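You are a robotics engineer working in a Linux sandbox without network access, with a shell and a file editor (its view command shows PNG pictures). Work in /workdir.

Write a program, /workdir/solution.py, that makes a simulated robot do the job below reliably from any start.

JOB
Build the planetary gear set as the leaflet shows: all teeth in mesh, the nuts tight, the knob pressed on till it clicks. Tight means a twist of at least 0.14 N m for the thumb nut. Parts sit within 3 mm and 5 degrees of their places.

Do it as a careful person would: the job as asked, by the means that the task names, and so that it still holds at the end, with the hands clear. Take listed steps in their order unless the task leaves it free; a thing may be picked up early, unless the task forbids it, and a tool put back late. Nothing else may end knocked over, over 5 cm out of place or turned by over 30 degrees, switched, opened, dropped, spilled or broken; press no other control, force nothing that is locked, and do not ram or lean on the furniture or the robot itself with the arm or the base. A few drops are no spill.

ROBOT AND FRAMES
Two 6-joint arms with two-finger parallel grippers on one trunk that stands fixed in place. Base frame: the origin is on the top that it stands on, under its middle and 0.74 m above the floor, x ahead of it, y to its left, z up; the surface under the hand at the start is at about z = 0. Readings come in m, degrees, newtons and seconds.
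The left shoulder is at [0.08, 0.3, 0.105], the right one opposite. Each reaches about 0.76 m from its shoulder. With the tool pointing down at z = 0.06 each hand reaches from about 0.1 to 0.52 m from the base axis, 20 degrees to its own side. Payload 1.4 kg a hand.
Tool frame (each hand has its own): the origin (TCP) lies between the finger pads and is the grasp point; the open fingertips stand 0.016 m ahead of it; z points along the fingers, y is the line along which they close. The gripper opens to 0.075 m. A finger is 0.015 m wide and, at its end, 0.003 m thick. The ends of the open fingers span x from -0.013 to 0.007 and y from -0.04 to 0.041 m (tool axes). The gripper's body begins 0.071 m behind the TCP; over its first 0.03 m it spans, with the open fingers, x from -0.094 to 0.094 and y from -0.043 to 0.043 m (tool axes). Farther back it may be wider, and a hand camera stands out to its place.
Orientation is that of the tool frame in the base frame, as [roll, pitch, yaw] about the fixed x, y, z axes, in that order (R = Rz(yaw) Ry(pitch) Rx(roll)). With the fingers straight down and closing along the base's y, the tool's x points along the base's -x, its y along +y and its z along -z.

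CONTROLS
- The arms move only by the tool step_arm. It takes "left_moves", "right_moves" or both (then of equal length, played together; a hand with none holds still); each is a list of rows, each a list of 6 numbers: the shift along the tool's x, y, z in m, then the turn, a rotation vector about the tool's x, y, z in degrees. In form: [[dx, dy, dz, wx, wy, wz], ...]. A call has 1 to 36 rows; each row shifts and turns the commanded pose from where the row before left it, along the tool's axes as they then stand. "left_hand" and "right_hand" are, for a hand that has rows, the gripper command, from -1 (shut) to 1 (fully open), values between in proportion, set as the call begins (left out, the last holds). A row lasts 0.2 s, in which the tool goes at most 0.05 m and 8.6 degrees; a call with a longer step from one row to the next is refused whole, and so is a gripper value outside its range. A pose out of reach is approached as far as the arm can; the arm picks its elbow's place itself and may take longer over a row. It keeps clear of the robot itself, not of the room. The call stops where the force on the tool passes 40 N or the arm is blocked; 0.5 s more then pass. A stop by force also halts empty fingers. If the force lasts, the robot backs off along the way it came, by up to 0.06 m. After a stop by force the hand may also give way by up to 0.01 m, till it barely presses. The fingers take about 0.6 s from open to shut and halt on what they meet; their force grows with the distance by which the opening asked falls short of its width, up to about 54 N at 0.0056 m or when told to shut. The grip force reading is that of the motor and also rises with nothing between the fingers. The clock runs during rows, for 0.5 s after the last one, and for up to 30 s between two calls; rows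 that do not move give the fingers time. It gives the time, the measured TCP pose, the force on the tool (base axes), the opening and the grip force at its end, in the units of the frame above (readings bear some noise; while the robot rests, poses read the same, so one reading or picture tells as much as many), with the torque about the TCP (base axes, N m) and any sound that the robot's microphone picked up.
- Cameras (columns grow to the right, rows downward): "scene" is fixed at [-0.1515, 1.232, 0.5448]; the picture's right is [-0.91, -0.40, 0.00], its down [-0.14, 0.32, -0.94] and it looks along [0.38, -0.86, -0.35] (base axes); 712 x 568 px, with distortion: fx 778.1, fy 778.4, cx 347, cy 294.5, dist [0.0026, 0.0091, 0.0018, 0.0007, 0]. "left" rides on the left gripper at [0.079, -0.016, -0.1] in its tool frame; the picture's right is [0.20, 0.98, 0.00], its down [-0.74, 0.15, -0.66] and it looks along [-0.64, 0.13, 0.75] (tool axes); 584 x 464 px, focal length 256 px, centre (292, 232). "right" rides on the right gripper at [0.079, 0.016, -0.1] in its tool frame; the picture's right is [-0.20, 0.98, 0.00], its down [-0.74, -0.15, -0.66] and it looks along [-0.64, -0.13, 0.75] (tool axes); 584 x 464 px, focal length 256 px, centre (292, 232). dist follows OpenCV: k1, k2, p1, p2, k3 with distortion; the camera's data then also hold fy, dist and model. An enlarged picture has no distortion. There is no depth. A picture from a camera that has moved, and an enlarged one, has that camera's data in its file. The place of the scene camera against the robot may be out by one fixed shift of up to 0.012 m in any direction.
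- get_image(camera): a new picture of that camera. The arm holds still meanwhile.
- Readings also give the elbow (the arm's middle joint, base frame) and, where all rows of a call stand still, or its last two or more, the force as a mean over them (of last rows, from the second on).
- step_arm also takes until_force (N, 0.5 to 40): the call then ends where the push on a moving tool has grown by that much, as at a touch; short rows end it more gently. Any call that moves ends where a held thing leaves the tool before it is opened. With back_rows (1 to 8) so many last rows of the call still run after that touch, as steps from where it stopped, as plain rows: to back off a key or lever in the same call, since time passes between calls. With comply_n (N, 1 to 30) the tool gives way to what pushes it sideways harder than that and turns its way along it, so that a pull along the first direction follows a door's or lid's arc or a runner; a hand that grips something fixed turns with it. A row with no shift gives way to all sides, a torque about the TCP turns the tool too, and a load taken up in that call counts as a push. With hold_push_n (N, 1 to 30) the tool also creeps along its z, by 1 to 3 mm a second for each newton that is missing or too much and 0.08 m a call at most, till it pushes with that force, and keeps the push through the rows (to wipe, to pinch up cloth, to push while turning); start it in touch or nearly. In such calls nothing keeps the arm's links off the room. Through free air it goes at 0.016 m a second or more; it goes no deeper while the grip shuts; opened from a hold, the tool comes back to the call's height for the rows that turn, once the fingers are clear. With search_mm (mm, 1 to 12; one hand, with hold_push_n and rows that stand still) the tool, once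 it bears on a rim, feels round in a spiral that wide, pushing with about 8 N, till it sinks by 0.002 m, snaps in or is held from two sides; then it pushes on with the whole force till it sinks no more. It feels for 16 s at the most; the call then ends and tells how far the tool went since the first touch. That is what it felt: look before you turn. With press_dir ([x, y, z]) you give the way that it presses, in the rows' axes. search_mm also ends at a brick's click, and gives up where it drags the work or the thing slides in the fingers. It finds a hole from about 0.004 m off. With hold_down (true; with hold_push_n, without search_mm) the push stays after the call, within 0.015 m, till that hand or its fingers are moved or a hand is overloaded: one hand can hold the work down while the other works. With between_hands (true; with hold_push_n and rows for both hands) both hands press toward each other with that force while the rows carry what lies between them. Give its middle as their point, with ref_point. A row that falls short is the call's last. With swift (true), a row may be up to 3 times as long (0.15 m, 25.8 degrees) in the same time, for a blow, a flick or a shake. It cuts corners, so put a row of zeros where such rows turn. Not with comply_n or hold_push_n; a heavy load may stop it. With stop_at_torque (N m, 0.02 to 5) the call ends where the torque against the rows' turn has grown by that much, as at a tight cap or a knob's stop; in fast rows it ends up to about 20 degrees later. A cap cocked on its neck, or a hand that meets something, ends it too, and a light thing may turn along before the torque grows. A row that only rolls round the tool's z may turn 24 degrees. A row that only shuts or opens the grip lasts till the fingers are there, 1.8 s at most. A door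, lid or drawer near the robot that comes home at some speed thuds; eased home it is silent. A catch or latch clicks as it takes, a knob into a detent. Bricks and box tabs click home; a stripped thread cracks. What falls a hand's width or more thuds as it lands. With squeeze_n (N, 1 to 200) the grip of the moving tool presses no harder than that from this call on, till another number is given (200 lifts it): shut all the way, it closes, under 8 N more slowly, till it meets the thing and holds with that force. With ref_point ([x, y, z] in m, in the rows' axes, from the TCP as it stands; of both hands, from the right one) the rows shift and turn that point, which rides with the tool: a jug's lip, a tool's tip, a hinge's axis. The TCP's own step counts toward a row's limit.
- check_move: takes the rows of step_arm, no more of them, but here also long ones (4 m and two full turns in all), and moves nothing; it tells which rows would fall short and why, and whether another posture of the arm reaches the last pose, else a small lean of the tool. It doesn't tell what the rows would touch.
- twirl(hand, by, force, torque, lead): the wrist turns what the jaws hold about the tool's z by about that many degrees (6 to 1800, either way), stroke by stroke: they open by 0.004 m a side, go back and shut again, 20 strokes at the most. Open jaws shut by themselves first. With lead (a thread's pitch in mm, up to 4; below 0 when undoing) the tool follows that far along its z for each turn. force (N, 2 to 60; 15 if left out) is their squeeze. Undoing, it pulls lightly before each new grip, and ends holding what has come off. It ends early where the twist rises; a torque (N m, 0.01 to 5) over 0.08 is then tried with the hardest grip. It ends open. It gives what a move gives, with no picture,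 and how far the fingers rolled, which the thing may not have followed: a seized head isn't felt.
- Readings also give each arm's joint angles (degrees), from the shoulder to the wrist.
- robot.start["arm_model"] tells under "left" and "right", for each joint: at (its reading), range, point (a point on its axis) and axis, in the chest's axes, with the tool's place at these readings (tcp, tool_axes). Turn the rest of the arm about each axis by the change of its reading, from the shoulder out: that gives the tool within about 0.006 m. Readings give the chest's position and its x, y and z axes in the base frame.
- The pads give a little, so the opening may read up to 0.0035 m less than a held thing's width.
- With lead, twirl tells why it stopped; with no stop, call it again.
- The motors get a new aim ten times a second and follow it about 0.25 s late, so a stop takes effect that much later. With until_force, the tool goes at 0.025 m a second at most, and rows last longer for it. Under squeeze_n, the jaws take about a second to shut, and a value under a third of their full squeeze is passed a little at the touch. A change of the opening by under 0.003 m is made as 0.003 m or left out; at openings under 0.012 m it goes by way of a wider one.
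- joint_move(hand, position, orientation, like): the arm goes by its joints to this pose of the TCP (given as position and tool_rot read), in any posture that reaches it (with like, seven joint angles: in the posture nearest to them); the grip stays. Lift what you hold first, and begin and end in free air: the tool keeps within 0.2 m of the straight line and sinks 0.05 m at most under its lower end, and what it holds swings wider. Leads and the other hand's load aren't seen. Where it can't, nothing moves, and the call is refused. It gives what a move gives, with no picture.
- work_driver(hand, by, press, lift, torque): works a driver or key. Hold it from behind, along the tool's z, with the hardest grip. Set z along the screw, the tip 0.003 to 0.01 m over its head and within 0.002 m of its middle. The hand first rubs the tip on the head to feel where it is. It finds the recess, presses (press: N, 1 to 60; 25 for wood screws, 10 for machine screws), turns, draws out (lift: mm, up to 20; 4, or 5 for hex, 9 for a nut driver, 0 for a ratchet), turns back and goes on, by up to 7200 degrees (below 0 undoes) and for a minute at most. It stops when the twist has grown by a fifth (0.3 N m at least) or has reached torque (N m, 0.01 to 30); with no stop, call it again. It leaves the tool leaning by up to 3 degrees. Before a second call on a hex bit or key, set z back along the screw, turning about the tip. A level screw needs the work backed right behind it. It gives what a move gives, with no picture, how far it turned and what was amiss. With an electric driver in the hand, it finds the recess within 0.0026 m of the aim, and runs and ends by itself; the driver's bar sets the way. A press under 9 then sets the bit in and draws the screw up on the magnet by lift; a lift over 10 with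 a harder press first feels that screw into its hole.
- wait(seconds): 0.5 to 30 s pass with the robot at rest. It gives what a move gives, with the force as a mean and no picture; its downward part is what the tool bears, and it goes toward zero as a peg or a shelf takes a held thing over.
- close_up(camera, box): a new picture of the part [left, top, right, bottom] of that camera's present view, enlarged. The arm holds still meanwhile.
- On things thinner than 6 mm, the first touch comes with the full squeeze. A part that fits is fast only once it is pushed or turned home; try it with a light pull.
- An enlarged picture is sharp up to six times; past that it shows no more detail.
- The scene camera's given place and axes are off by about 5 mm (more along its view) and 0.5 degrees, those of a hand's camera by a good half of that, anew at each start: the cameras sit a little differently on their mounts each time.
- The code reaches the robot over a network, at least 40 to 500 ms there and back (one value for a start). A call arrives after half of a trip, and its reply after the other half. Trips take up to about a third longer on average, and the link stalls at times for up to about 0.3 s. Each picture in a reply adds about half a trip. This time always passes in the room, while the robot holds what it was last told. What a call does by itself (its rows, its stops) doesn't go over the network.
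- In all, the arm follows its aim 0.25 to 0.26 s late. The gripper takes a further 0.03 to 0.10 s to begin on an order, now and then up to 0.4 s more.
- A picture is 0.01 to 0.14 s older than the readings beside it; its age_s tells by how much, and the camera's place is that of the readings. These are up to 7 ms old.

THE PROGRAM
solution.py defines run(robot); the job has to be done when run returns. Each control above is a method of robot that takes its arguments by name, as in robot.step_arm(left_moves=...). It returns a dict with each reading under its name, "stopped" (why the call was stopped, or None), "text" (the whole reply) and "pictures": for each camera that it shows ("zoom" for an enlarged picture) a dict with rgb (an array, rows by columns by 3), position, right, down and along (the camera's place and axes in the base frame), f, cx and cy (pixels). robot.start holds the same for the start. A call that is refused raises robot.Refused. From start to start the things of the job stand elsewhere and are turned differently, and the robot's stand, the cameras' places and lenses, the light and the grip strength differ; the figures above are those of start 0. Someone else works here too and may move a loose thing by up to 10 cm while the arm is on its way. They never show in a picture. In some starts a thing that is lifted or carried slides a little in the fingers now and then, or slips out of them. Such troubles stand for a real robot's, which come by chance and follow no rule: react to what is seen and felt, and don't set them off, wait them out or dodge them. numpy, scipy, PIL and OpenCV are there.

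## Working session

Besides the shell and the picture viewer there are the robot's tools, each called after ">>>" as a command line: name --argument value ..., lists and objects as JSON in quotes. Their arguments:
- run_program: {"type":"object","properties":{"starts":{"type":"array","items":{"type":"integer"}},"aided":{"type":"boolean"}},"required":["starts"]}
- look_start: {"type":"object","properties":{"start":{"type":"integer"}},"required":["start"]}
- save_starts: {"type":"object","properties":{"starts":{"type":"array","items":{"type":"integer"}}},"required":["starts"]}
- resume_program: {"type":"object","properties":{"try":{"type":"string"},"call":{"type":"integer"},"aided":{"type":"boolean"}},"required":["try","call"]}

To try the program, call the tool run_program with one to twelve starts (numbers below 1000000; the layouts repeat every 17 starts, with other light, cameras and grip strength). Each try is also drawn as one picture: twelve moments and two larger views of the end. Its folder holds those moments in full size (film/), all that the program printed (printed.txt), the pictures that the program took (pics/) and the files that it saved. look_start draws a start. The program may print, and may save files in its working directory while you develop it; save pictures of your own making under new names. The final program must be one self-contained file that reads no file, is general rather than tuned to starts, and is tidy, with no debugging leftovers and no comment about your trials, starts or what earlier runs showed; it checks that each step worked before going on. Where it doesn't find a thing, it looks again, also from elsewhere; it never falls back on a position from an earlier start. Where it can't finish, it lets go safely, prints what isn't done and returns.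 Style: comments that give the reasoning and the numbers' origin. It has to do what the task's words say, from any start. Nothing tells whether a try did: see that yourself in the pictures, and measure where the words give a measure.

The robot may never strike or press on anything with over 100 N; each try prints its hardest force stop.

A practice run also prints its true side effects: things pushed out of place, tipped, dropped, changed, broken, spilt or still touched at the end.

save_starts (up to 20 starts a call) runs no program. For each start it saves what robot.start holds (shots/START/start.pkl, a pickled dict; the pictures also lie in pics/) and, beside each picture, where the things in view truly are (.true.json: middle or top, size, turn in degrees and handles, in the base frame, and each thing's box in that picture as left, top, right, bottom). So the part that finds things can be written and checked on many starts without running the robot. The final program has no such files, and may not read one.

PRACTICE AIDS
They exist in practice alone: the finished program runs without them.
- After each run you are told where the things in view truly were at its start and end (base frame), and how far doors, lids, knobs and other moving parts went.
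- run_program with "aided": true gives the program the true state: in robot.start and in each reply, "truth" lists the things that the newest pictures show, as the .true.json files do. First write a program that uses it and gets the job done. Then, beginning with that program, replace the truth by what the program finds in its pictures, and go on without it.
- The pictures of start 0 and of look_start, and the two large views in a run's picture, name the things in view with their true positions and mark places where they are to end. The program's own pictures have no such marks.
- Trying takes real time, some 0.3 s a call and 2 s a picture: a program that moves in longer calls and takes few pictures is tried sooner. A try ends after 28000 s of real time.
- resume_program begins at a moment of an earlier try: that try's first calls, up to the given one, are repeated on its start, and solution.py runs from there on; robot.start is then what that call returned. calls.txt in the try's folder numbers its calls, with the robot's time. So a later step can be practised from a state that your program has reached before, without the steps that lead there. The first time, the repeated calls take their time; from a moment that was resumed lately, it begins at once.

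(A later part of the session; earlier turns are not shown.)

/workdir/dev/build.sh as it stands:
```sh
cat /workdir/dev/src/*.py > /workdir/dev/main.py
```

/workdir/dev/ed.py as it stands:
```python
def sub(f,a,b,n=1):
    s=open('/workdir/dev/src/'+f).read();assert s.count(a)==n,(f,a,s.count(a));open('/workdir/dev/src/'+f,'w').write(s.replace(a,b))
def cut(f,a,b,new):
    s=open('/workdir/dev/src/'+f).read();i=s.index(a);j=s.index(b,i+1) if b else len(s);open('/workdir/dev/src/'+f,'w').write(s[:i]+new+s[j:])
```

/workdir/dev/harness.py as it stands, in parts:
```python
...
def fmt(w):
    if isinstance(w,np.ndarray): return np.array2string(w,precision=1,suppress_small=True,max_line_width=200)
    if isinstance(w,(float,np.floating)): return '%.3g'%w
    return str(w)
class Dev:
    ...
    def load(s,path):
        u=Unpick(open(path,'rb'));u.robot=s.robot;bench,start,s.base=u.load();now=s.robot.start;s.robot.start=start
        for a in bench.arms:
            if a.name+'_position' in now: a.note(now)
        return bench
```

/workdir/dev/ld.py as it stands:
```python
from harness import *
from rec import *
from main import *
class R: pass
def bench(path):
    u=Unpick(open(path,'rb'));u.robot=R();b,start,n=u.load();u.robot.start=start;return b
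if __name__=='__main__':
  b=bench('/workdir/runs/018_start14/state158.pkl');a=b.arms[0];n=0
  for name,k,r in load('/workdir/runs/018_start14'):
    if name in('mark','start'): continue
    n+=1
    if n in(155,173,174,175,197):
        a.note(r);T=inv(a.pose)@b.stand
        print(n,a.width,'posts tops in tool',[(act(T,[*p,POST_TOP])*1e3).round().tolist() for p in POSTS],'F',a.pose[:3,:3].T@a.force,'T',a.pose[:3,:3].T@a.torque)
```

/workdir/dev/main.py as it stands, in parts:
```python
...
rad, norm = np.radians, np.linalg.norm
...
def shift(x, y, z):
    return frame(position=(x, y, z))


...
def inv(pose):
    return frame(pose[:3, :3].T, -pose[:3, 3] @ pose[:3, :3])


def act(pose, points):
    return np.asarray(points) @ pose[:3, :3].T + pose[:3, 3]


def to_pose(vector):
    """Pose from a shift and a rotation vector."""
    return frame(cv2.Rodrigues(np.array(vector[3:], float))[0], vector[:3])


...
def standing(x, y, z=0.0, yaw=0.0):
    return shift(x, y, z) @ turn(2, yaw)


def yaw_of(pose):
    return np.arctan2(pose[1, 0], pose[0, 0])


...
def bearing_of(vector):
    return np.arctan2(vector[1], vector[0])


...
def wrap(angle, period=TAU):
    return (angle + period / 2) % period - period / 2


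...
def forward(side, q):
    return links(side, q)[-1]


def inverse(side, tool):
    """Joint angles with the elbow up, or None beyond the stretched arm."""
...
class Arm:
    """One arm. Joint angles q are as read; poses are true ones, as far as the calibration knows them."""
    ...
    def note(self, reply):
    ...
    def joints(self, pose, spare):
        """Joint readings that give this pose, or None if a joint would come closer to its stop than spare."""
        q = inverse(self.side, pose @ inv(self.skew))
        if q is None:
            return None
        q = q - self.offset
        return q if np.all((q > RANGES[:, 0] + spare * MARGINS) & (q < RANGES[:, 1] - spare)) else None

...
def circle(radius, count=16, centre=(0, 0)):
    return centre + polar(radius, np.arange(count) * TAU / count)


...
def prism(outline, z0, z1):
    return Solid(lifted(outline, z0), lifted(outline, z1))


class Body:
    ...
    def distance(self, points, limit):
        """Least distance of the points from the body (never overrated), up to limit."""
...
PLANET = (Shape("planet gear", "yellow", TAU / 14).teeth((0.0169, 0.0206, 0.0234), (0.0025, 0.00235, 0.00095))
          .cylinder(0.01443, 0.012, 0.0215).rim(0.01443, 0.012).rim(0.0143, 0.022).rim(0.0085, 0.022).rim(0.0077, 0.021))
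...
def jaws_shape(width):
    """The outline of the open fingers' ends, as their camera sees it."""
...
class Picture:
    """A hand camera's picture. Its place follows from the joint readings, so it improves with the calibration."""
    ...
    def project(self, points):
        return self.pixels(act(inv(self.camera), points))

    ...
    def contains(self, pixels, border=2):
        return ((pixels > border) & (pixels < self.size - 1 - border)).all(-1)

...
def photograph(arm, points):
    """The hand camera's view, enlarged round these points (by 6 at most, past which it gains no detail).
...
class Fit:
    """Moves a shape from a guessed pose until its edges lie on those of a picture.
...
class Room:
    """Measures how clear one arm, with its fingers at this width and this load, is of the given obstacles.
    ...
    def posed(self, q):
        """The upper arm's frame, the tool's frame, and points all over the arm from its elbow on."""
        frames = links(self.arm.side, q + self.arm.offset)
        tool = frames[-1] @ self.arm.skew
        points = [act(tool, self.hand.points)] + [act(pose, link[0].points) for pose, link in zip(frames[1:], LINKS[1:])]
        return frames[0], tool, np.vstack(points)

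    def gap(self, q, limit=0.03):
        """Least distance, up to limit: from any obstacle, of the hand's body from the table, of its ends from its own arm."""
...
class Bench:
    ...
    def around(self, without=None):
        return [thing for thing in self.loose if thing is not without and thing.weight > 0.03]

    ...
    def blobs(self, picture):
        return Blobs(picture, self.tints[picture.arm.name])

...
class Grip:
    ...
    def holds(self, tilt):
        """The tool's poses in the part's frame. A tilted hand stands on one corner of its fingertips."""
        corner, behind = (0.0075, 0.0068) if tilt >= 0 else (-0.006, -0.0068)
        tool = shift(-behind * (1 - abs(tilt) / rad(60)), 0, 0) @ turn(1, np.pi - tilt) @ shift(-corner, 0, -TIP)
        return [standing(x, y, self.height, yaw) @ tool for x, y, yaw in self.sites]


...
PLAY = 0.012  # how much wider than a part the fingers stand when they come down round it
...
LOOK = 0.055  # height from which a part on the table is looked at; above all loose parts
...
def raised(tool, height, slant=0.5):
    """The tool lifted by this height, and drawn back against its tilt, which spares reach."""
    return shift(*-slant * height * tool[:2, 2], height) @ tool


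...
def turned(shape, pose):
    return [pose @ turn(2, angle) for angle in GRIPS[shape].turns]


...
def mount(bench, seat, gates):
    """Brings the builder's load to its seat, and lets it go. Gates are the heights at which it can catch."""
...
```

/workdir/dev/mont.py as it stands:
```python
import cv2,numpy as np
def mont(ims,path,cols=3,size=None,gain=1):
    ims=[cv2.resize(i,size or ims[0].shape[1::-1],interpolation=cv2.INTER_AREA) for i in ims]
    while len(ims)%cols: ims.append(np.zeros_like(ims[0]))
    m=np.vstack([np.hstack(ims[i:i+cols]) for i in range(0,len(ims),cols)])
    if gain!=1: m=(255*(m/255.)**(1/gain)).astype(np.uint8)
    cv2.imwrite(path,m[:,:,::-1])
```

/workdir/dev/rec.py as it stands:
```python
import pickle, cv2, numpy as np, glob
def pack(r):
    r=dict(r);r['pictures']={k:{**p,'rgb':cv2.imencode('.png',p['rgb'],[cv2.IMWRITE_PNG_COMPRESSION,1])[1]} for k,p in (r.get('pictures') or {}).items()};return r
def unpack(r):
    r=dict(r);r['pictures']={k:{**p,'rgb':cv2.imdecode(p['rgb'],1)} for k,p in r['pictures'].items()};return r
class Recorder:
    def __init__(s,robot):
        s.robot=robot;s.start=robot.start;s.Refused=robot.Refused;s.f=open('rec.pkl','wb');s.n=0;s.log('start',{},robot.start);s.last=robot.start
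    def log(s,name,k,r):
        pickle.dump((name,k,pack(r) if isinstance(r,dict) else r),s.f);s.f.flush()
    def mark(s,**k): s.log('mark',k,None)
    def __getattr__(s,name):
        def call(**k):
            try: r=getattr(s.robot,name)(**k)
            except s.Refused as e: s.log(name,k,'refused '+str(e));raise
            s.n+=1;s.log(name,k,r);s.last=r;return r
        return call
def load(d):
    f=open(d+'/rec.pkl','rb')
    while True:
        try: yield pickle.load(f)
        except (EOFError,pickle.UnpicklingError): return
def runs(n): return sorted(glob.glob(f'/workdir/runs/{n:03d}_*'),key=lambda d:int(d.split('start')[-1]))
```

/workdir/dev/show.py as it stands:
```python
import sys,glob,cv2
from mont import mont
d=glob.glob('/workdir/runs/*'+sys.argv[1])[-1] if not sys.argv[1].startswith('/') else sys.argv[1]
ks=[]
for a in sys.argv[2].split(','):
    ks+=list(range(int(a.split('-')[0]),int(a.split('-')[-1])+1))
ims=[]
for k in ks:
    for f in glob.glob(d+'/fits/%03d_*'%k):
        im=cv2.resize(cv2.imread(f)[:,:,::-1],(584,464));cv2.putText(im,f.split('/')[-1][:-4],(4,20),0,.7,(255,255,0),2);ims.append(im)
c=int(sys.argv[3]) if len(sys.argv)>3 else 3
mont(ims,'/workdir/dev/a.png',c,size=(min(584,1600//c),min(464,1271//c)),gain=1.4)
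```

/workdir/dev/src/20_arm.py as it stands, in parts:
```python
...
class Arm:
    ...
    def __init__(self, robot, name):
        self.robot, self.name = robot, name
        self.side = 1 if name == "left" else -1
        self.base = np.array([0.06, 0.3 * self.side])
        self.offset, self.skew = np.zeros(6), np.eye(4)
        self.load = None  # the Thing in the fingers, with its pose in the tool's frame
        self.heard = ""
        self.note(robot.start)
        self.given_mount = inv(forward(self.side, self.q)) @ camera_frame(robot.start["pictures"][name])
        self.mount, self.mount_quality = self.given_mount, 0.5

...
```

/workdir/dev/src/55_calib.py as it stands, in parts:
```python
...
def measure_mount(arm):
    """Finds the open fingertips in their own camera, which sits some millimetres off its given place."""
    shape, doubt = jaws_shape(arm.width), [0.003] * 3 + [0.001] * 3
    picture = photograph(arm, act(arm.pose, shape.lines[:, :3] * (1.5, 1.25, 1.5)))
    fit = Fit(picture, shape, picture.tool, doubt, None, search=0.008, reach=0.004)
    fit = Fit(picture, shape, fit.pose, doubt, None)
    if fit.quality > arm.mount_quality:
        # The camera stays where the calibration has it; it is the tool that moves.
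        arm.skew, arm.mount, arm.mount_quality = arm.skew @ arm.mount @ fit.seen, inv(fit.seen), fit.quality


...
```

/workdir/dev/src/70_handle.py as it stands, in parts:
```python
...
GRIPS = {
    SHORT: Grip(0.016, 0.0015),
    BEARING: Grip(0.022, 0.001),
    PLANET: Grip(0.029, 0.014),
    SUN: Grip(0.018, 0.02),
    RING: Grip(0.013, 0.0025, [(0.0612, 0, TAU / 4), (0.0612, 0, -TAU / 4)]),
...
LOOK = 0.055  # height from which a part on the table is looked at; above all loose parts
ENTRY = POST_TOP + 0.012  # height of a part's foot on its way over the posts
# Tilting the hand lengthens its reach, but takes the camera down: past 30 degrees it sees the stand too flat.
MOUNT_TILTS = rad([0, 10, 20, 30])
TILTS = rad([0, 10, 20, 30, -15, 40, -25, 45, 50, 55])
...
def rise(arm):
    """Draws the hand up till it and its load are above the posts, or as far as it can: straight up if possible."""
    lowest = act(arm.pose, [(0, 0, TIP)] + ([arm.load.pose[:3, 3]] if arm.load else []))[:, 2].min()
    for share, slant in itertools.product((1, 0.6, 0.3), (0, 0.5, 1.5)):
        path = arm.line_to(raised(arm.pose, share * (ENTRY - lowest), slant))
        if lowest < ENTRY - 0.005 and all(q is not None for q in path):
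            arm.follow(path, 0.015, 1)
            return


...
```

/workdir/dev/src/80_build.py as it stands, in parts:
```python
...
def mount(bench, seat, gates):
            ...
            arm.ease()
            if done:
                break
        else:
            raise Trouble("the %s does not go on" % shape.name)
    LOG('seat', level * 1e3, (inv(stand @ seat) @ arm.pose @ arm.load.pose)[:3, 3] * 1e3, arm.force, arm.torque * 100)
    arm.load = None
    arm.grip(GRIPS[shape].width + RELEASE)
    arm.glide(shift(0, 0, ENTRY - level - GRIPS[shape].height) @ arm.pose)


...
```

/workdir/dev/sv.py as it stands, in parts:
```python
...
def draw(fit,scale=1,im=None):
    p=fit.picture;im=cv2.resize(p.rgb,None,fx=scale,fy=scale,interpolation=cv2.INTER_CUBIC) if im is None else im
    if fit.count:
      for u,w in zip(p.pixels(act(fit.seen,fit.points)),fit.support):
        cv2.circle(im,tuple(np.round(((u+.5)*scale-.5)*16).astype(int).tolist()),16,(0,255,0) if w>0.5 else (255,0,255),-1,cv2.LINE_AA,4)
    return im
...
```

```bash
cd /workdir/dev; grep -v 'view\|things' ../runs/028_start35/log.txt | head -34 | cut -c1-130; grep view ../runs/028_start35/log.txt | cut -c1-50 | tr '\n' ';'; python show.py 028_start35 17-22; echo; grep -B12 -A12 'slipped out' ../runs/028_start41/log.txt | cut -c1-170
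```

```text
153 checkpoint 153
153 ######## job 0 short spacer t 193 real 304
157 ==== pick short spacer right [ 152.1 -275.6] r 0.0953 tilt 0
160 sight short spacer [-3.4  0.7  1. ] z 0.982 q0.93 n104 #17
163 sight short spacer [-0.3 -0.4 -0.6] z 0.335 q0.72 n105 #18
164 at grasp [-0.2 -0.6  0.1] [1.1 1.3 0. ]
165 closed 0 [-0.7 -0.3 -0.3] [ 0.   0.2 -0. ]
166 TROUBLE the fingers did not close on the short spacer as they should
167 ==== pick short spacer right [ 354.9 -264.7] r 0.297 tilt 0
170 sight short spacer [-3.4  0.5 -0.1] z -0.0788 q0.87 n105 #19
172 sight short spacer [-0.5  0.6 -0.1] z -0.227 q0.89 n105 #20
173 at grasp [ 0.2  0.8 -0.1] [1.4 0.5 0.3]
174 closed 0 [-0.9  0.3 -1.1] [1.1 0.1 0.2]
175 TROUBLE the fingers did not close on the short spacer as they should
176 ==== pick short spacer right [287.9  31.5] r 0.402 tilt 0
178 sight short spacer [-2.1  0.5  3.5] z 3.5 q0.90 n104 #21
180 sight short spacer [-0.4 -0.   0. ] z 3.53 q0.88 n104 #22
184 at grasp [0.1 0.8 2.2] [-0.9 -1.9 -0.4]
185 closed 0 [0.  0.2 0.8] [0.7 1.5 0.5]
186 TROUBLE the fingers did not close on the short spacer as they should
192 ==== pick short spacer right [ 148.5 -275.3] r 0.0919 tilt 10
195 sight short spacer [ 1.6 -0.3  0.5] z 0.803 q0.93 n105 #23
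198 sight short spacer [-0.6  0.4  0. ] z 0.812 q0.84 n105 #24
199 at grasp [ 0.  -0.9  0.9] [-0.4  0.2  0.3]
200 closed 0 [-0.1 -0.9  0.9] [ 0.1  0.1 -0.1]
201 TROUBLE the fingers did not close on the short spacer as they should
202 ==== pick short spacer right [ 350.9 -263.6] r 0.293 tilt 10
205 sight short spacer [ 0.1  0.5 -0.2] z -0.456 q0.88 n105 #25
207 sight short spacer [-0.7 -0.1 -0.1] z -0.529 q0.87 n105 #26
210 at grasp [-0.5 -0.3 -0.9] [-0.1  0.3 -0.8]
211 closed 0 [-0.2 -1.3 -0.7] [-0.5  0.  -0.5]
212 TROUBLE the fingers did not close on the short spacer as they should
213 ==== pick short spacer right [285.4  32. ] r 0.401 tilt 10
215 sight short spacer [ 0.8  0.4 -0.5] z 3.05 q0.84 n105 #27
111 view right q0.92 n540 #1;114 view right q0.91 n548 #2;117 view right q0.87 n520 #3;120 view right q0.84 n548 #4;123 view right q0.88 n502 #5;126 view right q0.91 n540 #6;129 view right q0.87 n520 #7;132 view right q0.83 n509 #8;136 view left q0.83 n561 #9;139 view left q0.86 n561 #10;141 view left q0.89 n571 #11;143 view left q0.82 n558 #12;145 view left q0.90 n577 #13;147 view left q0.81 n543 #14;149 view left q0.85 n508 #15;151 view left q0.82 n555 #16;
476 ==== put down ring gear [162.1   2.   -0.2]
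478 held ring gear [-0.2  0.  -0. ] lean 0.501 slid 0.922 [-0.2  0.   0. ] 0.501 q0.92 n320 #100
480   sink 19.1 owed 1.06 [-0.4  0.1  0.2]
481   sink 16.9 owed 10.9 [1.6 1.5 6.9]
486 ==== pick ring gear left [161.    2.7] r 0.314 tilt 0
489 sight ring gear [  4.5 -60.8   6.8] z 6.81 q0.97 n231 #101
489 TROUBLE the ring gear has to be taken another way
492 ==== pick ring gear left [165.6 -58.1] r 0.373 tilt 0
495 sight ring gear [ 0.1 -0.3  0.1] z 6.89 q0.98 n361 #102
498 sight ring gear [0.7 0.2 0. ] z 6.9 q0.97 n339 #103
499 at grasp [-0.6 -0.1 -0.1] [0.2 1.3 0.8]
500 closed 12.7 [-0.3  0.3 -0.3] [-0.1  0.   1. ]
501 TROUBLE the ring gear slipped out
508 look #104
511 look #105
511 things [('long ', [282, 56], 10.18), ('thumb', [221, 172], 9.83), ('thumb', [224, 234], 11.61), ('long ', [170, 100], 6.3), ('knob', [269, 462], 6.26), ('thumb', [450
512 ==== pick ring gear left [162.  -61.1] r 0.375 tilt 0
515 sight ring gear [0.9 2.  7. ] z 7.04 q0.98 n356 #106
518 sight ring gear [ 0.9  0.6 -0.2] z 6.85 q0.99 n342 #107
520 at grasp [ 0.6  0.1 -0.4] [-1.2  0.2 -0.3]
521 closed 11.5 [ 1.3 -0.  -0.7] [-0.2  0.1  0.7]
523 held ring gear [-1.7 -0.4  0.1] lean 1.39 slid 0.957 [-1.7 -0.4  0.1] 1.4 q0.96 n303 #108
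526 stand [ -0.3  -2.2   0.8   8.6  -5.3 -27.2] q0.81 n391 #109
527 held ring gear [-0.1  0.   0.1] lean 1.12 slid 0.944 [-0.1  0.   0.1] 1.12 q0.94 n303 #110
529 stand [-0.5  0.4  0.9  8.  -3.  -0.3] q0.80 n312 #111
```

View /workdir/dev/a.png

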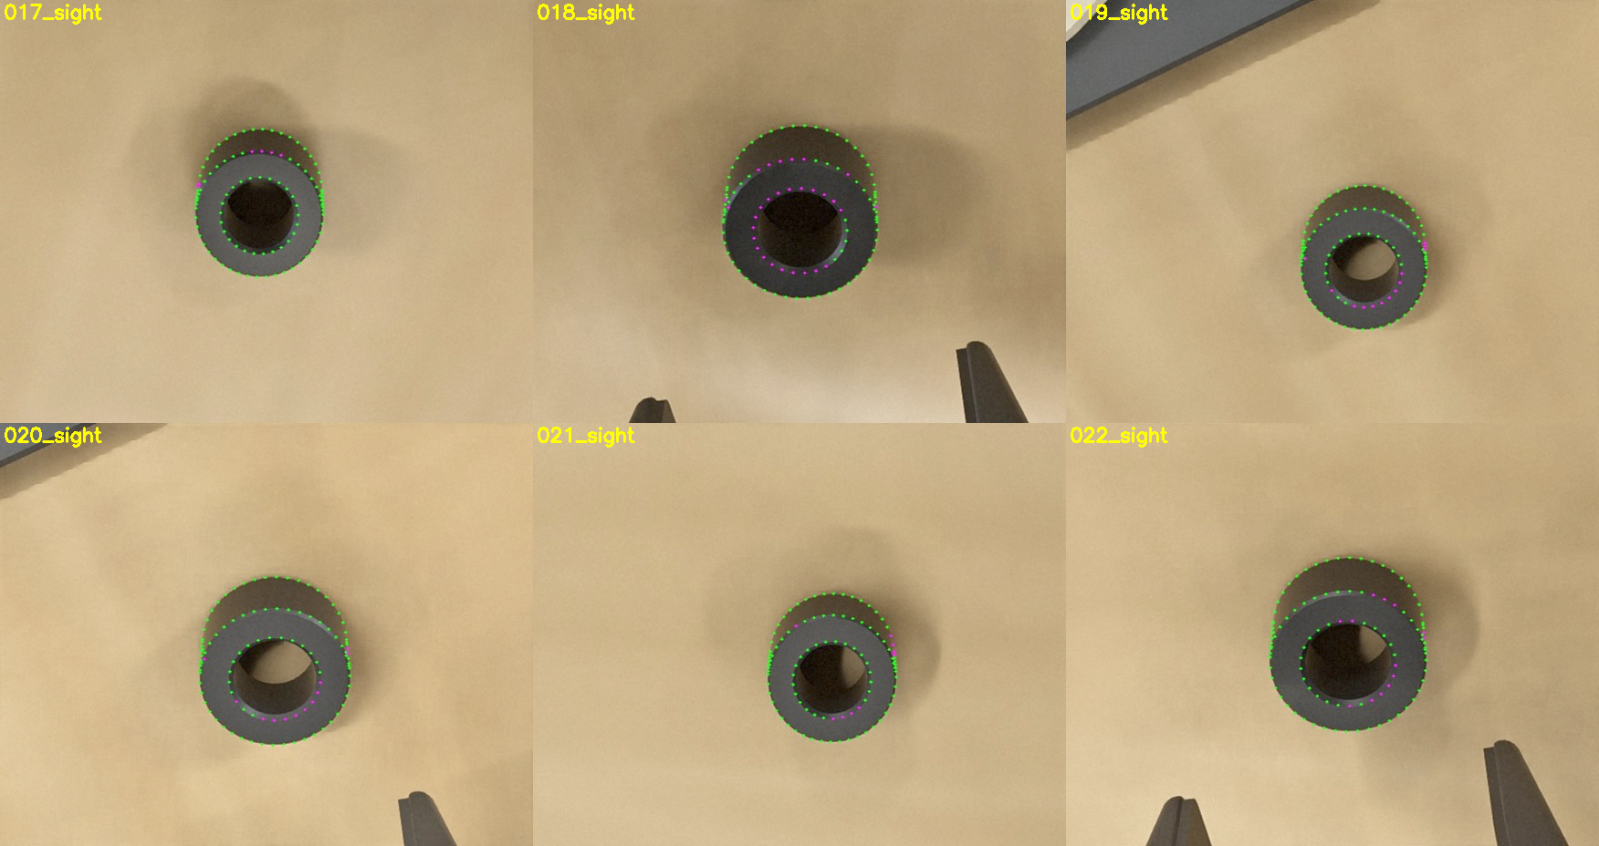

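```bash
cd /workdir/dev; cat > mnt.py <<'E'
from ld import *
import glob
for d in sorted(glob.glob('/workdir/runs/02[578]_*')):
    f=sorted(glob.glob(d+'/state*.pkl'),key=lambda f:int(f.split('state')[-1][:-4]))[0]
    b=bench(f);print(d[-11:],*['%s q%.2f %s'%(a.name[0],a.mount_quality,fmt((a.mount[:3,3]-a.given_mount[:3,3])*1e3)) for a in b.arms],sep='  ')
E
python mnt.py; python - <<'E'
from ld import *
from sv import draw
from mont import mont
n=0;ims=[]
for name,k,r in load('/workdir/runs/028_start35'):
    if name=='start': R_=R();R_.start=r;arms={s:Arm(R_,s) for s in('left','right')};continue
    if name=='mark': continue
    n+=1
    if name=='step_arm': arms['left' if 'left_moves' in k else 'right'].note(r)
    if name=='close_up' and k['camera']=='right' and n<135 and k['box'][1]>100:
        a=arms['right'];p=Picture(a,unpack(r)['pictures']['zoom']);shape,doubt=jaws_shape(a.width),[0.003]*3+[0.001]*3
        f=Fit(p,shape,p.tool,doubt,None,search=0.008,reach=0.004);f=Fit(p,shape,f.pose,doubt,None)
        print(n,k['box'],a.width,f.quality,f.count,fmt((inv(f.seen)-a.given_mount)[:3,3]*1e3));ims.append(draw(f,1,None))
    if n>135: break
mont(ims[:4],'a.png',2,size=(584,464),gain=1.4)
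E
```

```text
/025_start0  l q0.95 [ 4.1 -2.2 -6.4]  r q0.97 [-0.5 -0.1  2.3]
025_start15  r q0.99 [ 4.2 -0.4 -1.6]  l q0.97 [ 1.3  0.4 -0.7]
/025_start3  r q0.95 [ 3.  -0.5  0.9]  l q0.95 [-1.2  2.7  1.3]
/025_start4  r q0.95 [-1.8 -1.9 -0.2]  l q0.98 [-0.7  2.8 -2.8]
027_start18  r q0.94 [1.6 1.1 3.5]  l q0.97 [ 0.1 -3.7 -1.6]
027_start19  r q0.97 [-3.5  0.1  8.6]  l q0.95 [-2.3 -1.1  3.9]
027_start22  r q0.96 [-3.1 -0.3  3. ]  l q0.91 [-0.1 -0.5 -2.1]
027_start23  r q0.99 [ 1.4 -0.7 -2.3]  l q0.95 [ 3.1 -1.8  3. ]
027_start24  l q0.98 [ 4.1  2.5 -0.7]  r q0.94 [-1.6  1.8  3.6]
027_start25  r q0.96 [2.  0.3 2. ]  l q0.96 [-0.2  0.3 -0.9]
027_start26  r q0.98 [ 0.5 -2.2  0.7]  l q0.98 [-1.8 -0.9  5.2]
027_start27  r q0.97 [ 3.1  3.9 -1.7]  l q0.98 [ 1.2 -2.2 -1.3]
027_start28  l q0.99 [2.7 1.2 2. ]  r q0.98 [-0.8 -3.5  0.8]
027_start29  r q0.97 [-0.1 -1.1  0.1]  l q0.97 [2.7 2.1 1. ]
027_start30  r q0.97 [ 1.3 -1.3 -2.9]  l q0.96 [-6.6  1.2  4.7]
027_start31  l q0.98 [ 0.8 -1.2  3.2]  r q0.94 [ 0.8  1.7 -2.1]
028_start35  r q0.60 [-8.1 -0.1 -8.4]  l q0.96 [-5.5  3.8  7.4]
028_start36  r q0.99 [ 7.2  0.3 -0.9]  l q0.98 [ 6.  -0.2  0.9]
028_start38  r q0.93 [ 2.1 -0.5  1.2]  l q0.98 [-5.2  1.2  3.2]
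028_start39  r q0.98 [ 1.8  1.7 -3.3]  l q0.96 [-0.7  1.3  0.1]
028_start40  r q0.96 [ 1.6 -2.2 -4.6]  l q0.99 [-0.1  1.9  0.2]
028_start41  l q0.99 [ 2.3  1.9 -6.6]  r q0.93 [ 1.2 -2.8  5.3]
028_start43  r q0.97 [ 1.8  2.8 -0.2]  l q0.97 [ 0.9 -0.4  2.5]
028_start45  l q0.96 [-2.5  2.9  3.3]  r q0.98 [-1.6 -3.6  1.2]
028_start46  r q0.98 [-3.2 -1.1  4.7]  l q0.97 [-2.2 -2.  -0.5]
028_start47  r q0.96 [ 0.1 -1.4  0.3]  l q0.98 [ 3.4  0.7 -0.9]
028_start48  l q0.97 [1.8 0.8 2.7]  r q0.99 [-0.8 -4.5  0.4]
028_start51  l q0.98 [ 1.6 -0.5  0. ]  r q1.00 [ 0.9 -3.9 -0.9]
3 [179, 153, 407, 335] 0.075 0.6 110 [-8.1 -0.1 -8.4]
110 [177, 133, 402, 312] 0.075 0.9727272727272728 110 [ 1.1 -0.3  4.8]
113 [177, 133, 402, 312] 0.075 0.9636363636363636 110 [ 1.1 -0.3  4.8]
116 [177, 133, 402, 312] 0.075 0.9454545454545454 110 [ 1.1 -0.3  4.9]
119 [177, 133, 402, 312] 0.075 0.9363636363636364 110 [ 1.2 -0.3  4.9]
122 [177, 133, 402, 312] 0.075 0.9454545454545454 110 [ 1.1 -0.3  4.9]
125 [177, 133, 402, 312] 0.075 0.9818181818181818 110 [ 1.1 -0.4  4.9]
128 [177, 133, 402, 312] 0.075 0.9727272727272728 110 [ 1.1 -0.3  4.9]
131 [177, 133, 402, 312] 0.075 0.8636363636363636 110 [ 1.2 -0.3  4.9]
```

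View /workdir/dev/a.png

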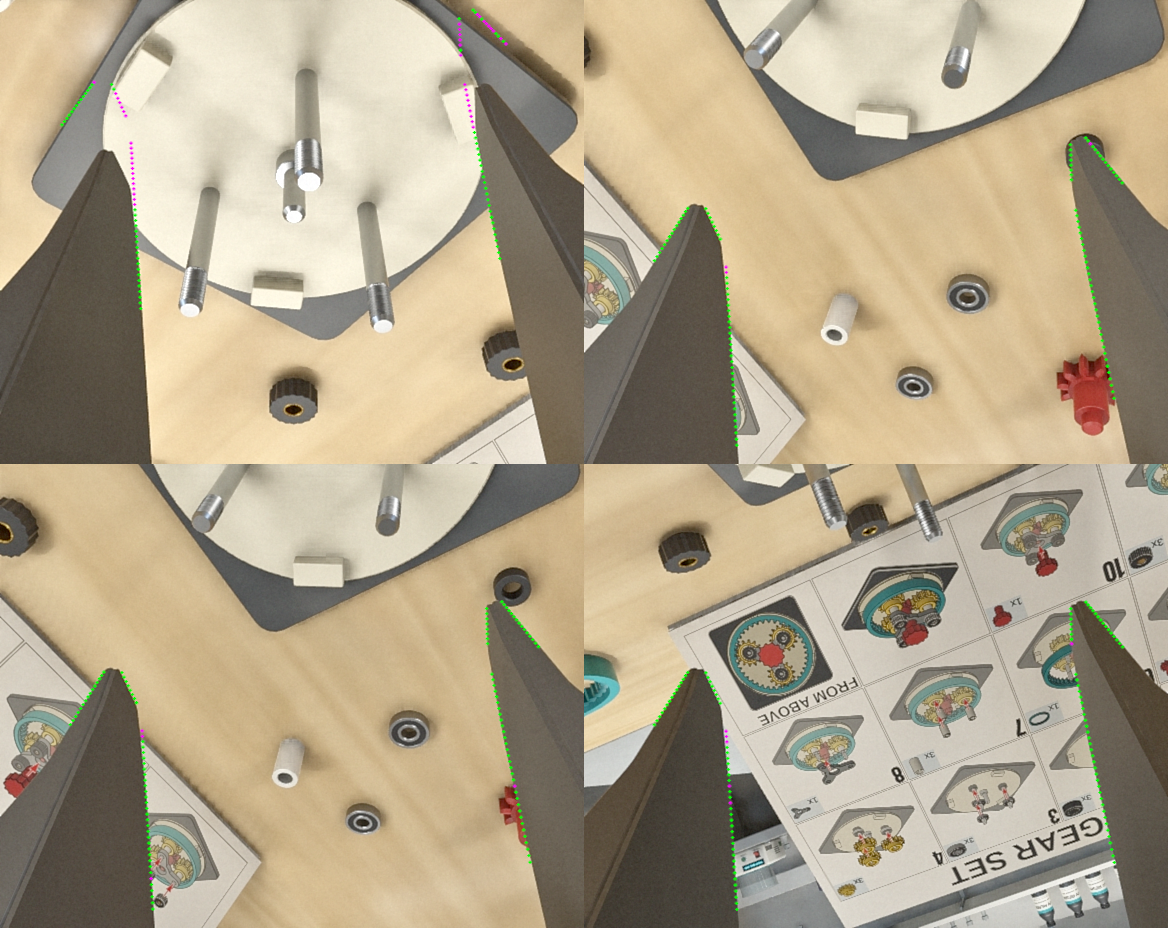

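```bash
cd /workdir/dev; python - <<'E'
from ed import *
sub('55_calib.py','''    picture = photograph(arm, act(arm.pose, shape.lines[:, :3] * (1.5, 1.25, 1.5)))
    fit = Fit(picture, shape, picture.tool, doubt, None, search=0.008, reach=0.004)
''','''    given = inv(arm.given_mount)
    picture = photograph(arm, act(arm.camera @ given, shape.lines[:, :3] * (1.5, 1.25, 1.5)))
    fit = Fit(picture, shape, picture.camera @ given, doubt, None, search=0.009, reach=0.004)
''')
sub('20_arm.py','self.given_mount, 0.5','self.given_mount, 0.75')
sub('80_build.py','shift(0, 0, ENTRY - level - GRIPS[shape].height) @ arm.pose','shift(0, 0, max(ENTRY - level, shape.height + 0.008) - GRIPS[shape].height) @ arm.pose')
sub('70_handle.py','''share * (ENTRY - lowest), slant))
        if lowest < ENTRY - 0.005 and''','''share * (CLEAR - lowest), slant))
        if lowest < CLEAR - 0.003 and''')
sub('70_handle.py','''on its way over the posts
''','''on its way over the posts
CLEAR = 0.103  # above everything on the stand, the knob included
''')
sub('70_handle.py',"are above the posts, or","are clear of the work, or")
E
grep '====\|TROUBLE\|####' ../runs/028_start40/log.txt | cut -c1-90 | sed -n '9,26p'; grep -A9 'job 18' ../runs/028_start40/log.txt | cut -c1-140; python - <<'E'
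from ld import *
n=0;last=None
for name,k,r in load('/workdir/runs/028_start40'):
    if name=='mark' or isinstance(r,str): continue
    n+=name!='start'
    for t in (r.get('truth') or []):
        if isinstance(t,dict) and t['name']=='hand knob':
            v=(t['centre'],t['tilt'])
            if v!=last: print(n,name,v);last=v
E
grep '====\|TROUBLE\|####' ../runs/028_start36/log.txt | cut -c1-90 | sed -n '17,30p'
```

```text
252 ######## job 4 bearing t 332 real 414
252 ==== pick bearing right [120.9 -60.3] r 0.247 tilt 0
278 ######## job 5 bearing t 366 real 448
279 ==== pick bearing right [163.1  57.3] r 0.372 tilt 0
308 ######## job 6 planet gear t 402 real 487
314 ==== pick planet gear right [ 133.  -369.4] r 0.101 tilt 0
318 TROUBLE the planet gear has to be taken another way
319 ==== pick planet gear right [ 217.7 -164.2] r 0.208 tilt 0
343 ######## job 7 planet gear t 439 real 526
348 ==== pick planet gear right [ 133.1 -368.9] r 0.1 tilt 0
352 TROUBLE the planet gear has to be taken another way
353 ==== pick planet gear right [237.3 -82.8] r 0.28 tilt 0
377 ######## job 8 planet gear t 478 real 574
382 ==== pick planet gear right [ 133.6 -368.9] r 0.101 tilt 0
386 TROUBLE the planet gear has to be taken another way
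512 ==== pick planet gear right [ 133.3 -369.1] r 0.101 tilt 15
523 ==== put down planet gear [ 240.1 -540.4    0.2]
533 ==== pick planet gear right [ 240.  -541.7] r 0.301 tilt 0
1103 ######## job 18 knob t 1.57e+03 real 4.23e+03
1103 ==== pick knob right [329.8 -53.5] r 0.365 tilt 0
1105 sight knob [  8.5 -12.9   1.1] z 1.11 q0.00 n164 #205
1106 sight knob [29.9 12.5  2. ] z 1.97 q0.04 n136 #206
1109 look #207
1112 look #208
1112 things [('long ', [318, -217], 0.19), ('beari', [451, 238], 0.12), ('long ', [332, 227], 0.12), ('long ', [429, 153], 0.1), ('long ', [
1112 TROUBLE no knob where it was seen
1112 ==== pick knob right [284.8  -9.2] r 0.368 tilt 0
1114 sight knob [ 1.5 -3.2 -3.2] z -3.2 q0.20 n157 #209
335 ######## job 7 planet gear t 474 real 589
335 ==== pick planet gear right [295.  18.] r 0.395 tilt 0
356 ######## job 8 planet gear t 504 real 627
```

```bash
cd /workdir/dev; python show.py 028_start40 205-209,211; grep -o "knob', \[[^]]*\]" ../runs/028_start40/log.txt | uniq -c | head -8;  grep -n 'things' ../runs/028_start40/log.txt | cut -c1-14 | head -8 | tr '\n' ' '
```

```text
      3 knob', [330, -54]
      1 knob', [286, -11]
      1 knob', [330, -54]
      1 knob', [285, -10]
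      1 knob', [285, -9]
      1 knob', [283, -1]
      1 knob', [285, -2]
      1 knob', [280, -1]
1:108 things [ 18:147 things  184:476 things 235:641 things 486:1112 thing 493:1121 thing 500:1130 thing 507:1139 thing 
```

View /workdir/dev/a.png

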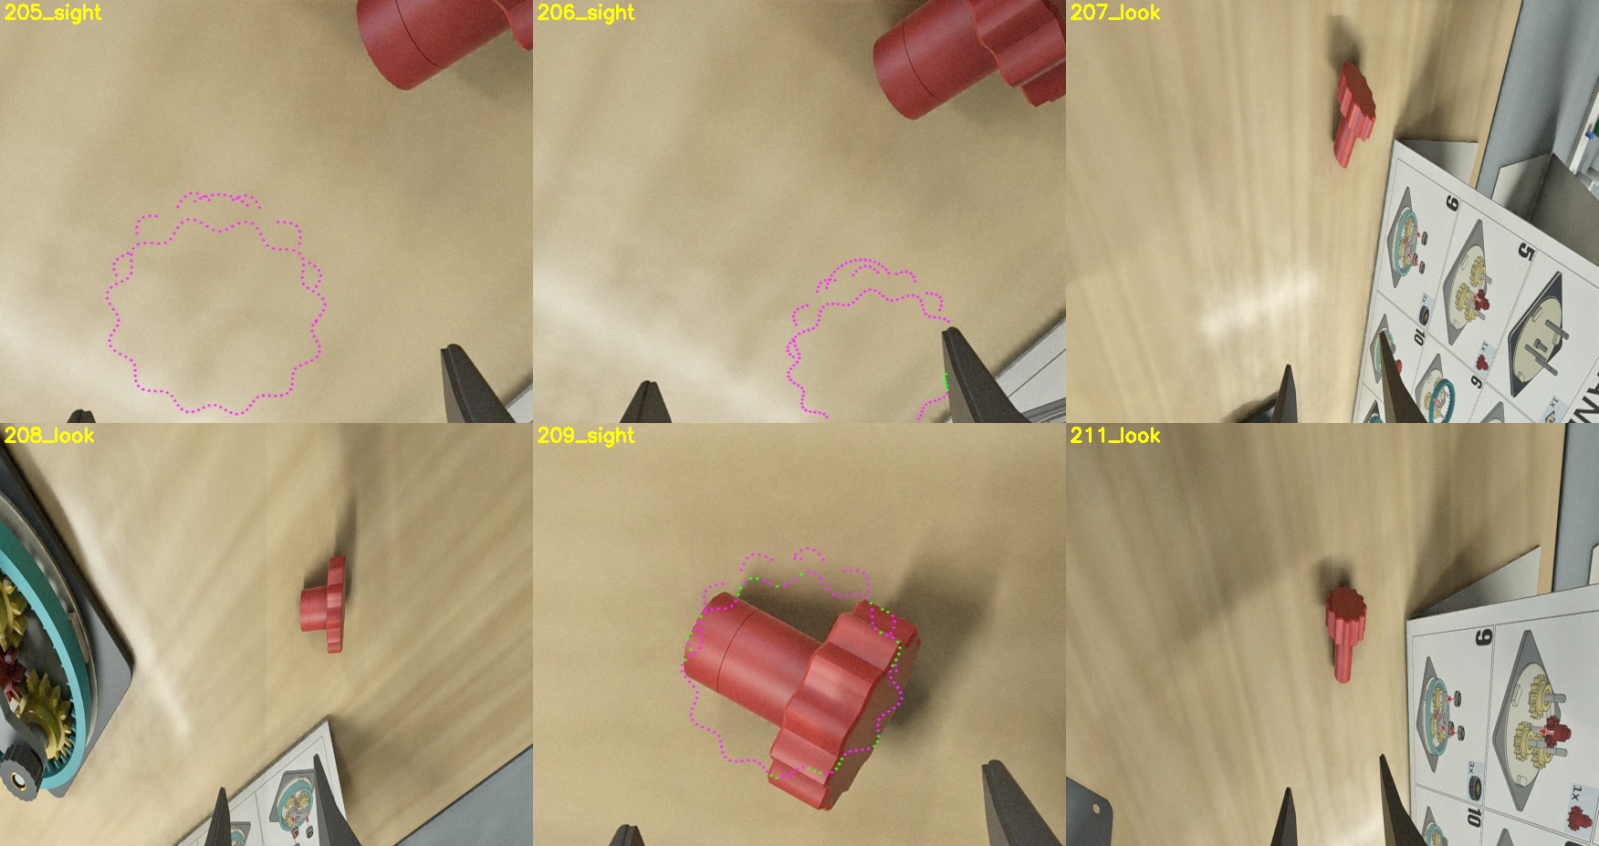

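```bash
cd /workdir/dev; cat > near.py <<'E'
"""near.py RUN lo hi SHAPE x y : closest approach of the commanded paths to a thing"""
from ld import *
import glob,main
d=glob.glob('/workdir/runs/*'+sys.argv[1])[-1];lo,hi=int(sys.argv[2]),int(sys.argv[3]);sh=getattr(main,sys.argv[4]);pose=standing(float(sys.argv[5]),float(sys.argv[6]))
b=bench(sorted(glob.glob(d+'/state*.pkl'))[0]);arms={a.name:a for a in b.arms};n=0
for name,k,r in load(d):
    if name=='start':
        for a in b.arms: a.note(r)
        continue
    if name=='mark' or isinstance(r,str): continue
    n+=1
    if n>hi: break
    if name!='step_arm': continue
    s='left' if 'left_moves' in k else 'right';a=arms[s];p=forward(a.side,a.q);w=a.width;a.note(r)
    if n<lo: continue
    room=Room(a,[(sh.solids,pose)],[([prism(circle(.01),5,6)],np.eye(4))],max(w,a.width));best=(1,0,None)
    for i,row in enumerate(k[s+'_moves']):
        for h in(.5,1):
            q=inverse(a.side,p@to_pose(h*np.r_[row[:3],rad(row[3:])]))
            if q is not None:
                _,tool,pts=room.posed(q);g=room.obstacles.distance(pts,.06)
                if g<best[0]: best=(g,i,tool[:3,3])
        p=p@to_pose(np.r_[row[:3],rad(row[3:])])
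    if best[0]<.045: print(n,s,'gap %.0f row %d/%d'%(best[0]*1e3,best[1],len(k[s+'_moves'])),fmt(best[2]*1e3),'miss',fmt((forward(a.side,a.q)-p)[:3,3]*1e3),r.get('heard') or '')
E
python near.py 028_start40 470 645 KNOB .330 -.054; grep '====\|####' ../runs/028_start40/log.txt | awk '$1>500&&$1<680' | cut -c1-80; python - <<'E'
from ld import *
import glob
for d in sorted(glob.glob('/workdir/runs/028_*')):
  n=0;out=[]
  for name,k,r in load(d):
    if name=='mark' or isinstance(r,str): continue
    n+=name!='start'
    if r.get('heard'): out.append((n,str(r['heard'])[:40]))
  print(d[-7:],out)
E
```

```text
554 right gap 43 row 12/17 [277.9  -8.4 100.7] miss [2.8 0.7 1.8] 
512 ==== pick planet gear right [ 133.3 -369.1] r 0.101 tilt 15
523 ==== put down planet gear [ 240.1 -540.4    0.2]
533 ==== pick planet gear right [ 240.  -541.7] r 0.301 tilt 0
553 ######## job 9 sun gear t 593 real 702
553 ==== pick sun gear right [221.  31.] r 0.368 tilt 0
588 ######## job 10 ring gear t 635 real 772
643 ==== pick ring gear right [ 653.  -438.4] r 0.609 tilt 40
652 ==== put down ring gear [ 260.  -520.3    1.1]
660 ==== pick ring gear right [ 261.9 -527.9] r 0.304 tilt 0
start35 []
start36 []
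start38 []
start39 []
start40 []
start41 []
start43 []
start45 []
start46 []
start47 []
start48 []
start51 []
```

```bash
cd /workdir/dev; sh build.sh; python - <<'E'
from ld import *
b=bench('/workdir/runs/028_start36/state356.pkl')
t=[t for t in b.around() if t.shape is PLANET][0];print(t.place,t.misses,[(x.shape.name[:4],(x.place*1e3).round().tolist(),round(x.weight,2)) for x in b.around(t) if norm(x.place-t.place)<.17])
for arm in b.arms:
    room=b.room(arm,GRIPS[PLANET].width+PLAY,without=t)
    for tilt in (0,10,20,30,40,45,-15,-25,-35):
        hold=GRIPS[PLANET].holds(rad(tilt))[0];out=[]
        for pose in turned(PLANET,standing(*t.place)):
            qs=[arm.joints(raised(pose@hold,h),rad(5)) for h in(0,.02,LOOK)]
            if all(q is not None for q in qs): out.append((round(np.degrees(wrap(yaw_of(pose)-bearing_of(t.place-arm.base)))),round(min(room.gap(q) for q in qs)*1e3)))
        print(arm.name,tilt,sorted([o for o in out if o[1]>0]))
n=0;c=[]
for name,k,r in load('/workdir/runs/028_start36'):
    if name=='mark' or name=='start': continue
    n+=not isinstance(r,str)
    if 356<n<470 and name=='check_move': c.append((n,r if isinstance(r,str) else r['text'][:330]))
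print(len(c));[print(x) for x in c[:2]+c[-2:]]
E
```

```text
Traceback (most recent call last):
  File "<stdin>", line 3, in <module>
IndexError: list index out of range
```

```bash
cd /workdir/dev; grep 'things' ../runs/028_start36/log.txt | sed -n '1,4p' | cut -c1-700; grep 'things' ../runs/027_start19/log.txt | sed -n '2,3p' | cut -c1-700; grep -v things ../runs/028_start36/log.txt | awk '$1>356' | cut -c1-60 | awk '{print $2}' | sort | uniq -c
```

```text
108 things [('long ', [314, -443], 3.98), ('beari', [351, -513], 3.73), ('beari', [186, -126], 3.11), ('beari', [459, -215], 3.26), ('long ', [268, -466], 3.74), ('knob', [131, -353], 3.74), ('plane', [296, -303], 2.86), ('sun g', [203, -215], 3.88), ('short', [323, -109], 2.91), ('plane', [296, 14], 3.04), ('plane', [318, -16], 1.71), ('long ', [449, -550], 1.67), ('short', [370, -291], 2.73), ('short', [551, -295], 1.5), ('thumb', [575, -340], 1.33), ('thumb', [473, -605], 1.13), ('ring ', [611, -502], 1.39), ('short', [380, -142], 0.41), ('short', [354, -163], 0.4), ('beari', [220, -173], 0.28), ('carri', [526, -676], 0.52), ('sun g', [255, -277], 0.16), ('thumb', [746, -636], 0.27), ('be
144 things [('long ', [316, -443], 4.06), ('beari', [353, -513], 3.75), ('beari', [186, -126], 4.15), ('beari', [460, -213], 3.78), ('long ', [270, -466], 3.72), ('knob', [134, -352], 3.73), ('plane', [297, -302], 3.23), ('sun g', [204, -214], 4.12), ('short', [324, -107], 3.61), ('plane', [295, 18], 4.86), ('long ', [450, -550], 1.69), ('short', [371, -290], 2.96), ('thumb', [575, -339], 1.62), ('short', [552, -295], 1.6), ('thumb', [474, -605], 1.16), ('ring ', [611, -501], 1.47), ('carri', [526, -676], 0.52), ('thumb', [744, -636], 0.27), ('long ', [263, -484], 0.08)]
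284 things [('long ', [316, -443], 4.06), ('long ', [270, -466], 3.72), ('knob', [134, -352], 3.73), ('plane', [297, -302], 3.23), ('sun g', [204, -214], 4.71), ('plane', [295, 18], 4.86), ('long ', [450, -550], 1.69), ('thumb', [575, -340], 2.26), ('thumb', [474, -605], 1.16), ('ring ', [611, -501], 1.47), ('carri', [526, -676], 0.52), ('thumb', [744, -636], 0.27), ('long ', [263, -484], 0.08), ('beari', [426, -128], 0.85)]
461 things [('long ', [316, -443], 6.98), ('long ', [270, -466], 6.3), ('knob', [134, -352], 7.47), ('sun g', [204, -214], 9.52), ('long ', [450, -549], 2.71), ('thumb', [575, -339], 4.15), ('thumb', [474, -605], 2.32), ('ring ', [611, -501], 2.94), ('carri', [526, -676], 1.03), ('thumb', [744, -635], 0.56), ('long ', [263, -483], 0.13), ('long ', [489, -460], 0.11), ('long ', [307, -458], 0.04)]
143 things [('beari', [355, -510], 3.99), ('beari', [460, -209], 4.01), ('knob', [135, -350], 2.96), ('short', [323, -104], 4.39), ('plane', [298, -299], 2.62), ('short', [372, -287], 3.33), ('sun g', [204, -211], 3.77), ('plane', [293, 21], 5.16), ('beari', [185, -123], 3.73), ('long ', [318, -441], 2.54), ('short', [552, -290], 2.09), ('long ', [272, -464], 2.15), ('thumb', [576, -335], 1.52), ('long ', [452, -545], 1.14), ('ring ', [612, -496], 1.54), ('thumb', [476, -600], 1.46), ('carri', [529, -672], 0.6), ('thumb', [747, -629], 0.3), ('thumb', [559, -320], 0.09), ('thumb', [334, -488], 0.04)]
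246 things [('beari', [460, -209], 4.01), ('knob', [135, -350], 2.96), ('plane', [298, -299], 2.62), ('sun g', [204, -211], 3.77), ('plane', [293, 21], 5.16), ('long ', [318, -441], 3.49), ('long ', [271, -464], 3.58), ('thumb', [576, -335], 1.52), ('long ', [452, -546], 1.25), ('ring ', [613, -497], 2.15), ('thumb', [477, -601], 2.75), ('carri', [529, -672], 1.05), ('thumb', [748, -631], 0.48), ('thumb', [559, -320], 0.09), ('thumb', [334, -488], 0.04), ('beari', [429, -570], 1.63)]
    115 look
```

```bash
cd /workdir/dev; cat pics.py; python - <<'E'
from ld import *
from pics import *
from mont import mont
b=bench('/workdir/runs/028_start36/state356.pkl');arms={a.name:a for a in b.arms};n=0;ims=[];prev=None
for name,k,r in load('/workdir/runs/028_start36'):
    if name in('mark','start') or isinstance(r,str): continue
    n+=1
    if n>106: break
    if name=='step_arm': arms['left' if 'left_moves' in k else 'right'].note(r)
    if name=='close_up' and k['box'][1]==0 and k['box'][3]==232:
        z=unpack(r)['pictures']['zoom']
        if k['box'][0]==0: prev=z;continue
        p=Picture(arms[k['camera']],{**prev,'rgb':np.hstack([prev['rgb'],z['rgb']])});px=p.project(np.array([[.12,-.207,.01]]))[0]
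        if p.contains(px,5) and act(inv(p.camera),[.12,-.207,.01])[2]>0:
            bl=b.blobs(p);im=p.rgb.copy();cv2.drawContours(im,cv2.findContours(bl.other,0,1)[0],-1,(255,0,255),1)
            ims.append(cv2.getRectSubPix(im,(320,240),tuple(px.astype(float))))
print(len(ims));mont(ims[:8],'a.png',4,size=(320,240),gain=1.2)
E
```

```text
"""Rebuilds Picture objects from a recording."""
from rec import *
from main import *
import ld,glob
def states(d): return sorted(glob.glob(d+'/state*.pkl'),key=lambda p:int(p.split('state')[-1][:-4]))
def sweeps(d,b,last=110):
    n=0;prev=None;out=[];A={a.name:a for a in b.arms}
    for name,k,r in load(d):
        if name in('mark','start'): continue
        n+=1
        if n>last: break
        if name=='step_arm':
            for a in b.arms: a.note(r)
        if name=='close_up' and k['box']==[0,0,292,232]: prev=unpack(r)['pictures']['zoom']
        if name=='close_up' and k['box']==[292,0,584,232]:
            out.append(Picture(A[k['camera']],{**prev,'rgb':np.hstack([prev['rgb'],unpack(r)['pictures']['zoom']['rgb']])}))
    return out
class Still(Picture):
    tool=camera=None
    def __init__(s,rgb,m): s.rgb,s.f,s.centre,s.width,s.tool,s.camera=rgb,m['f'],m['centre'],m['width'],m['tool'],m['camera'];s.size=np.array(rgb.shape[1::-1])
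def marks(d,want=lambda m:True):
    last=None
    for name,k,r in load(d):
        if name=='close_up': last=r
        if name=='mark' and k['what']=='fit' and want(k): yield k,Still(unpack(last)['pictures']['zoom']['rgb'],k),last.get('truth')
SH={s.name:s for s in PARTS+(STAND,)}
9
```

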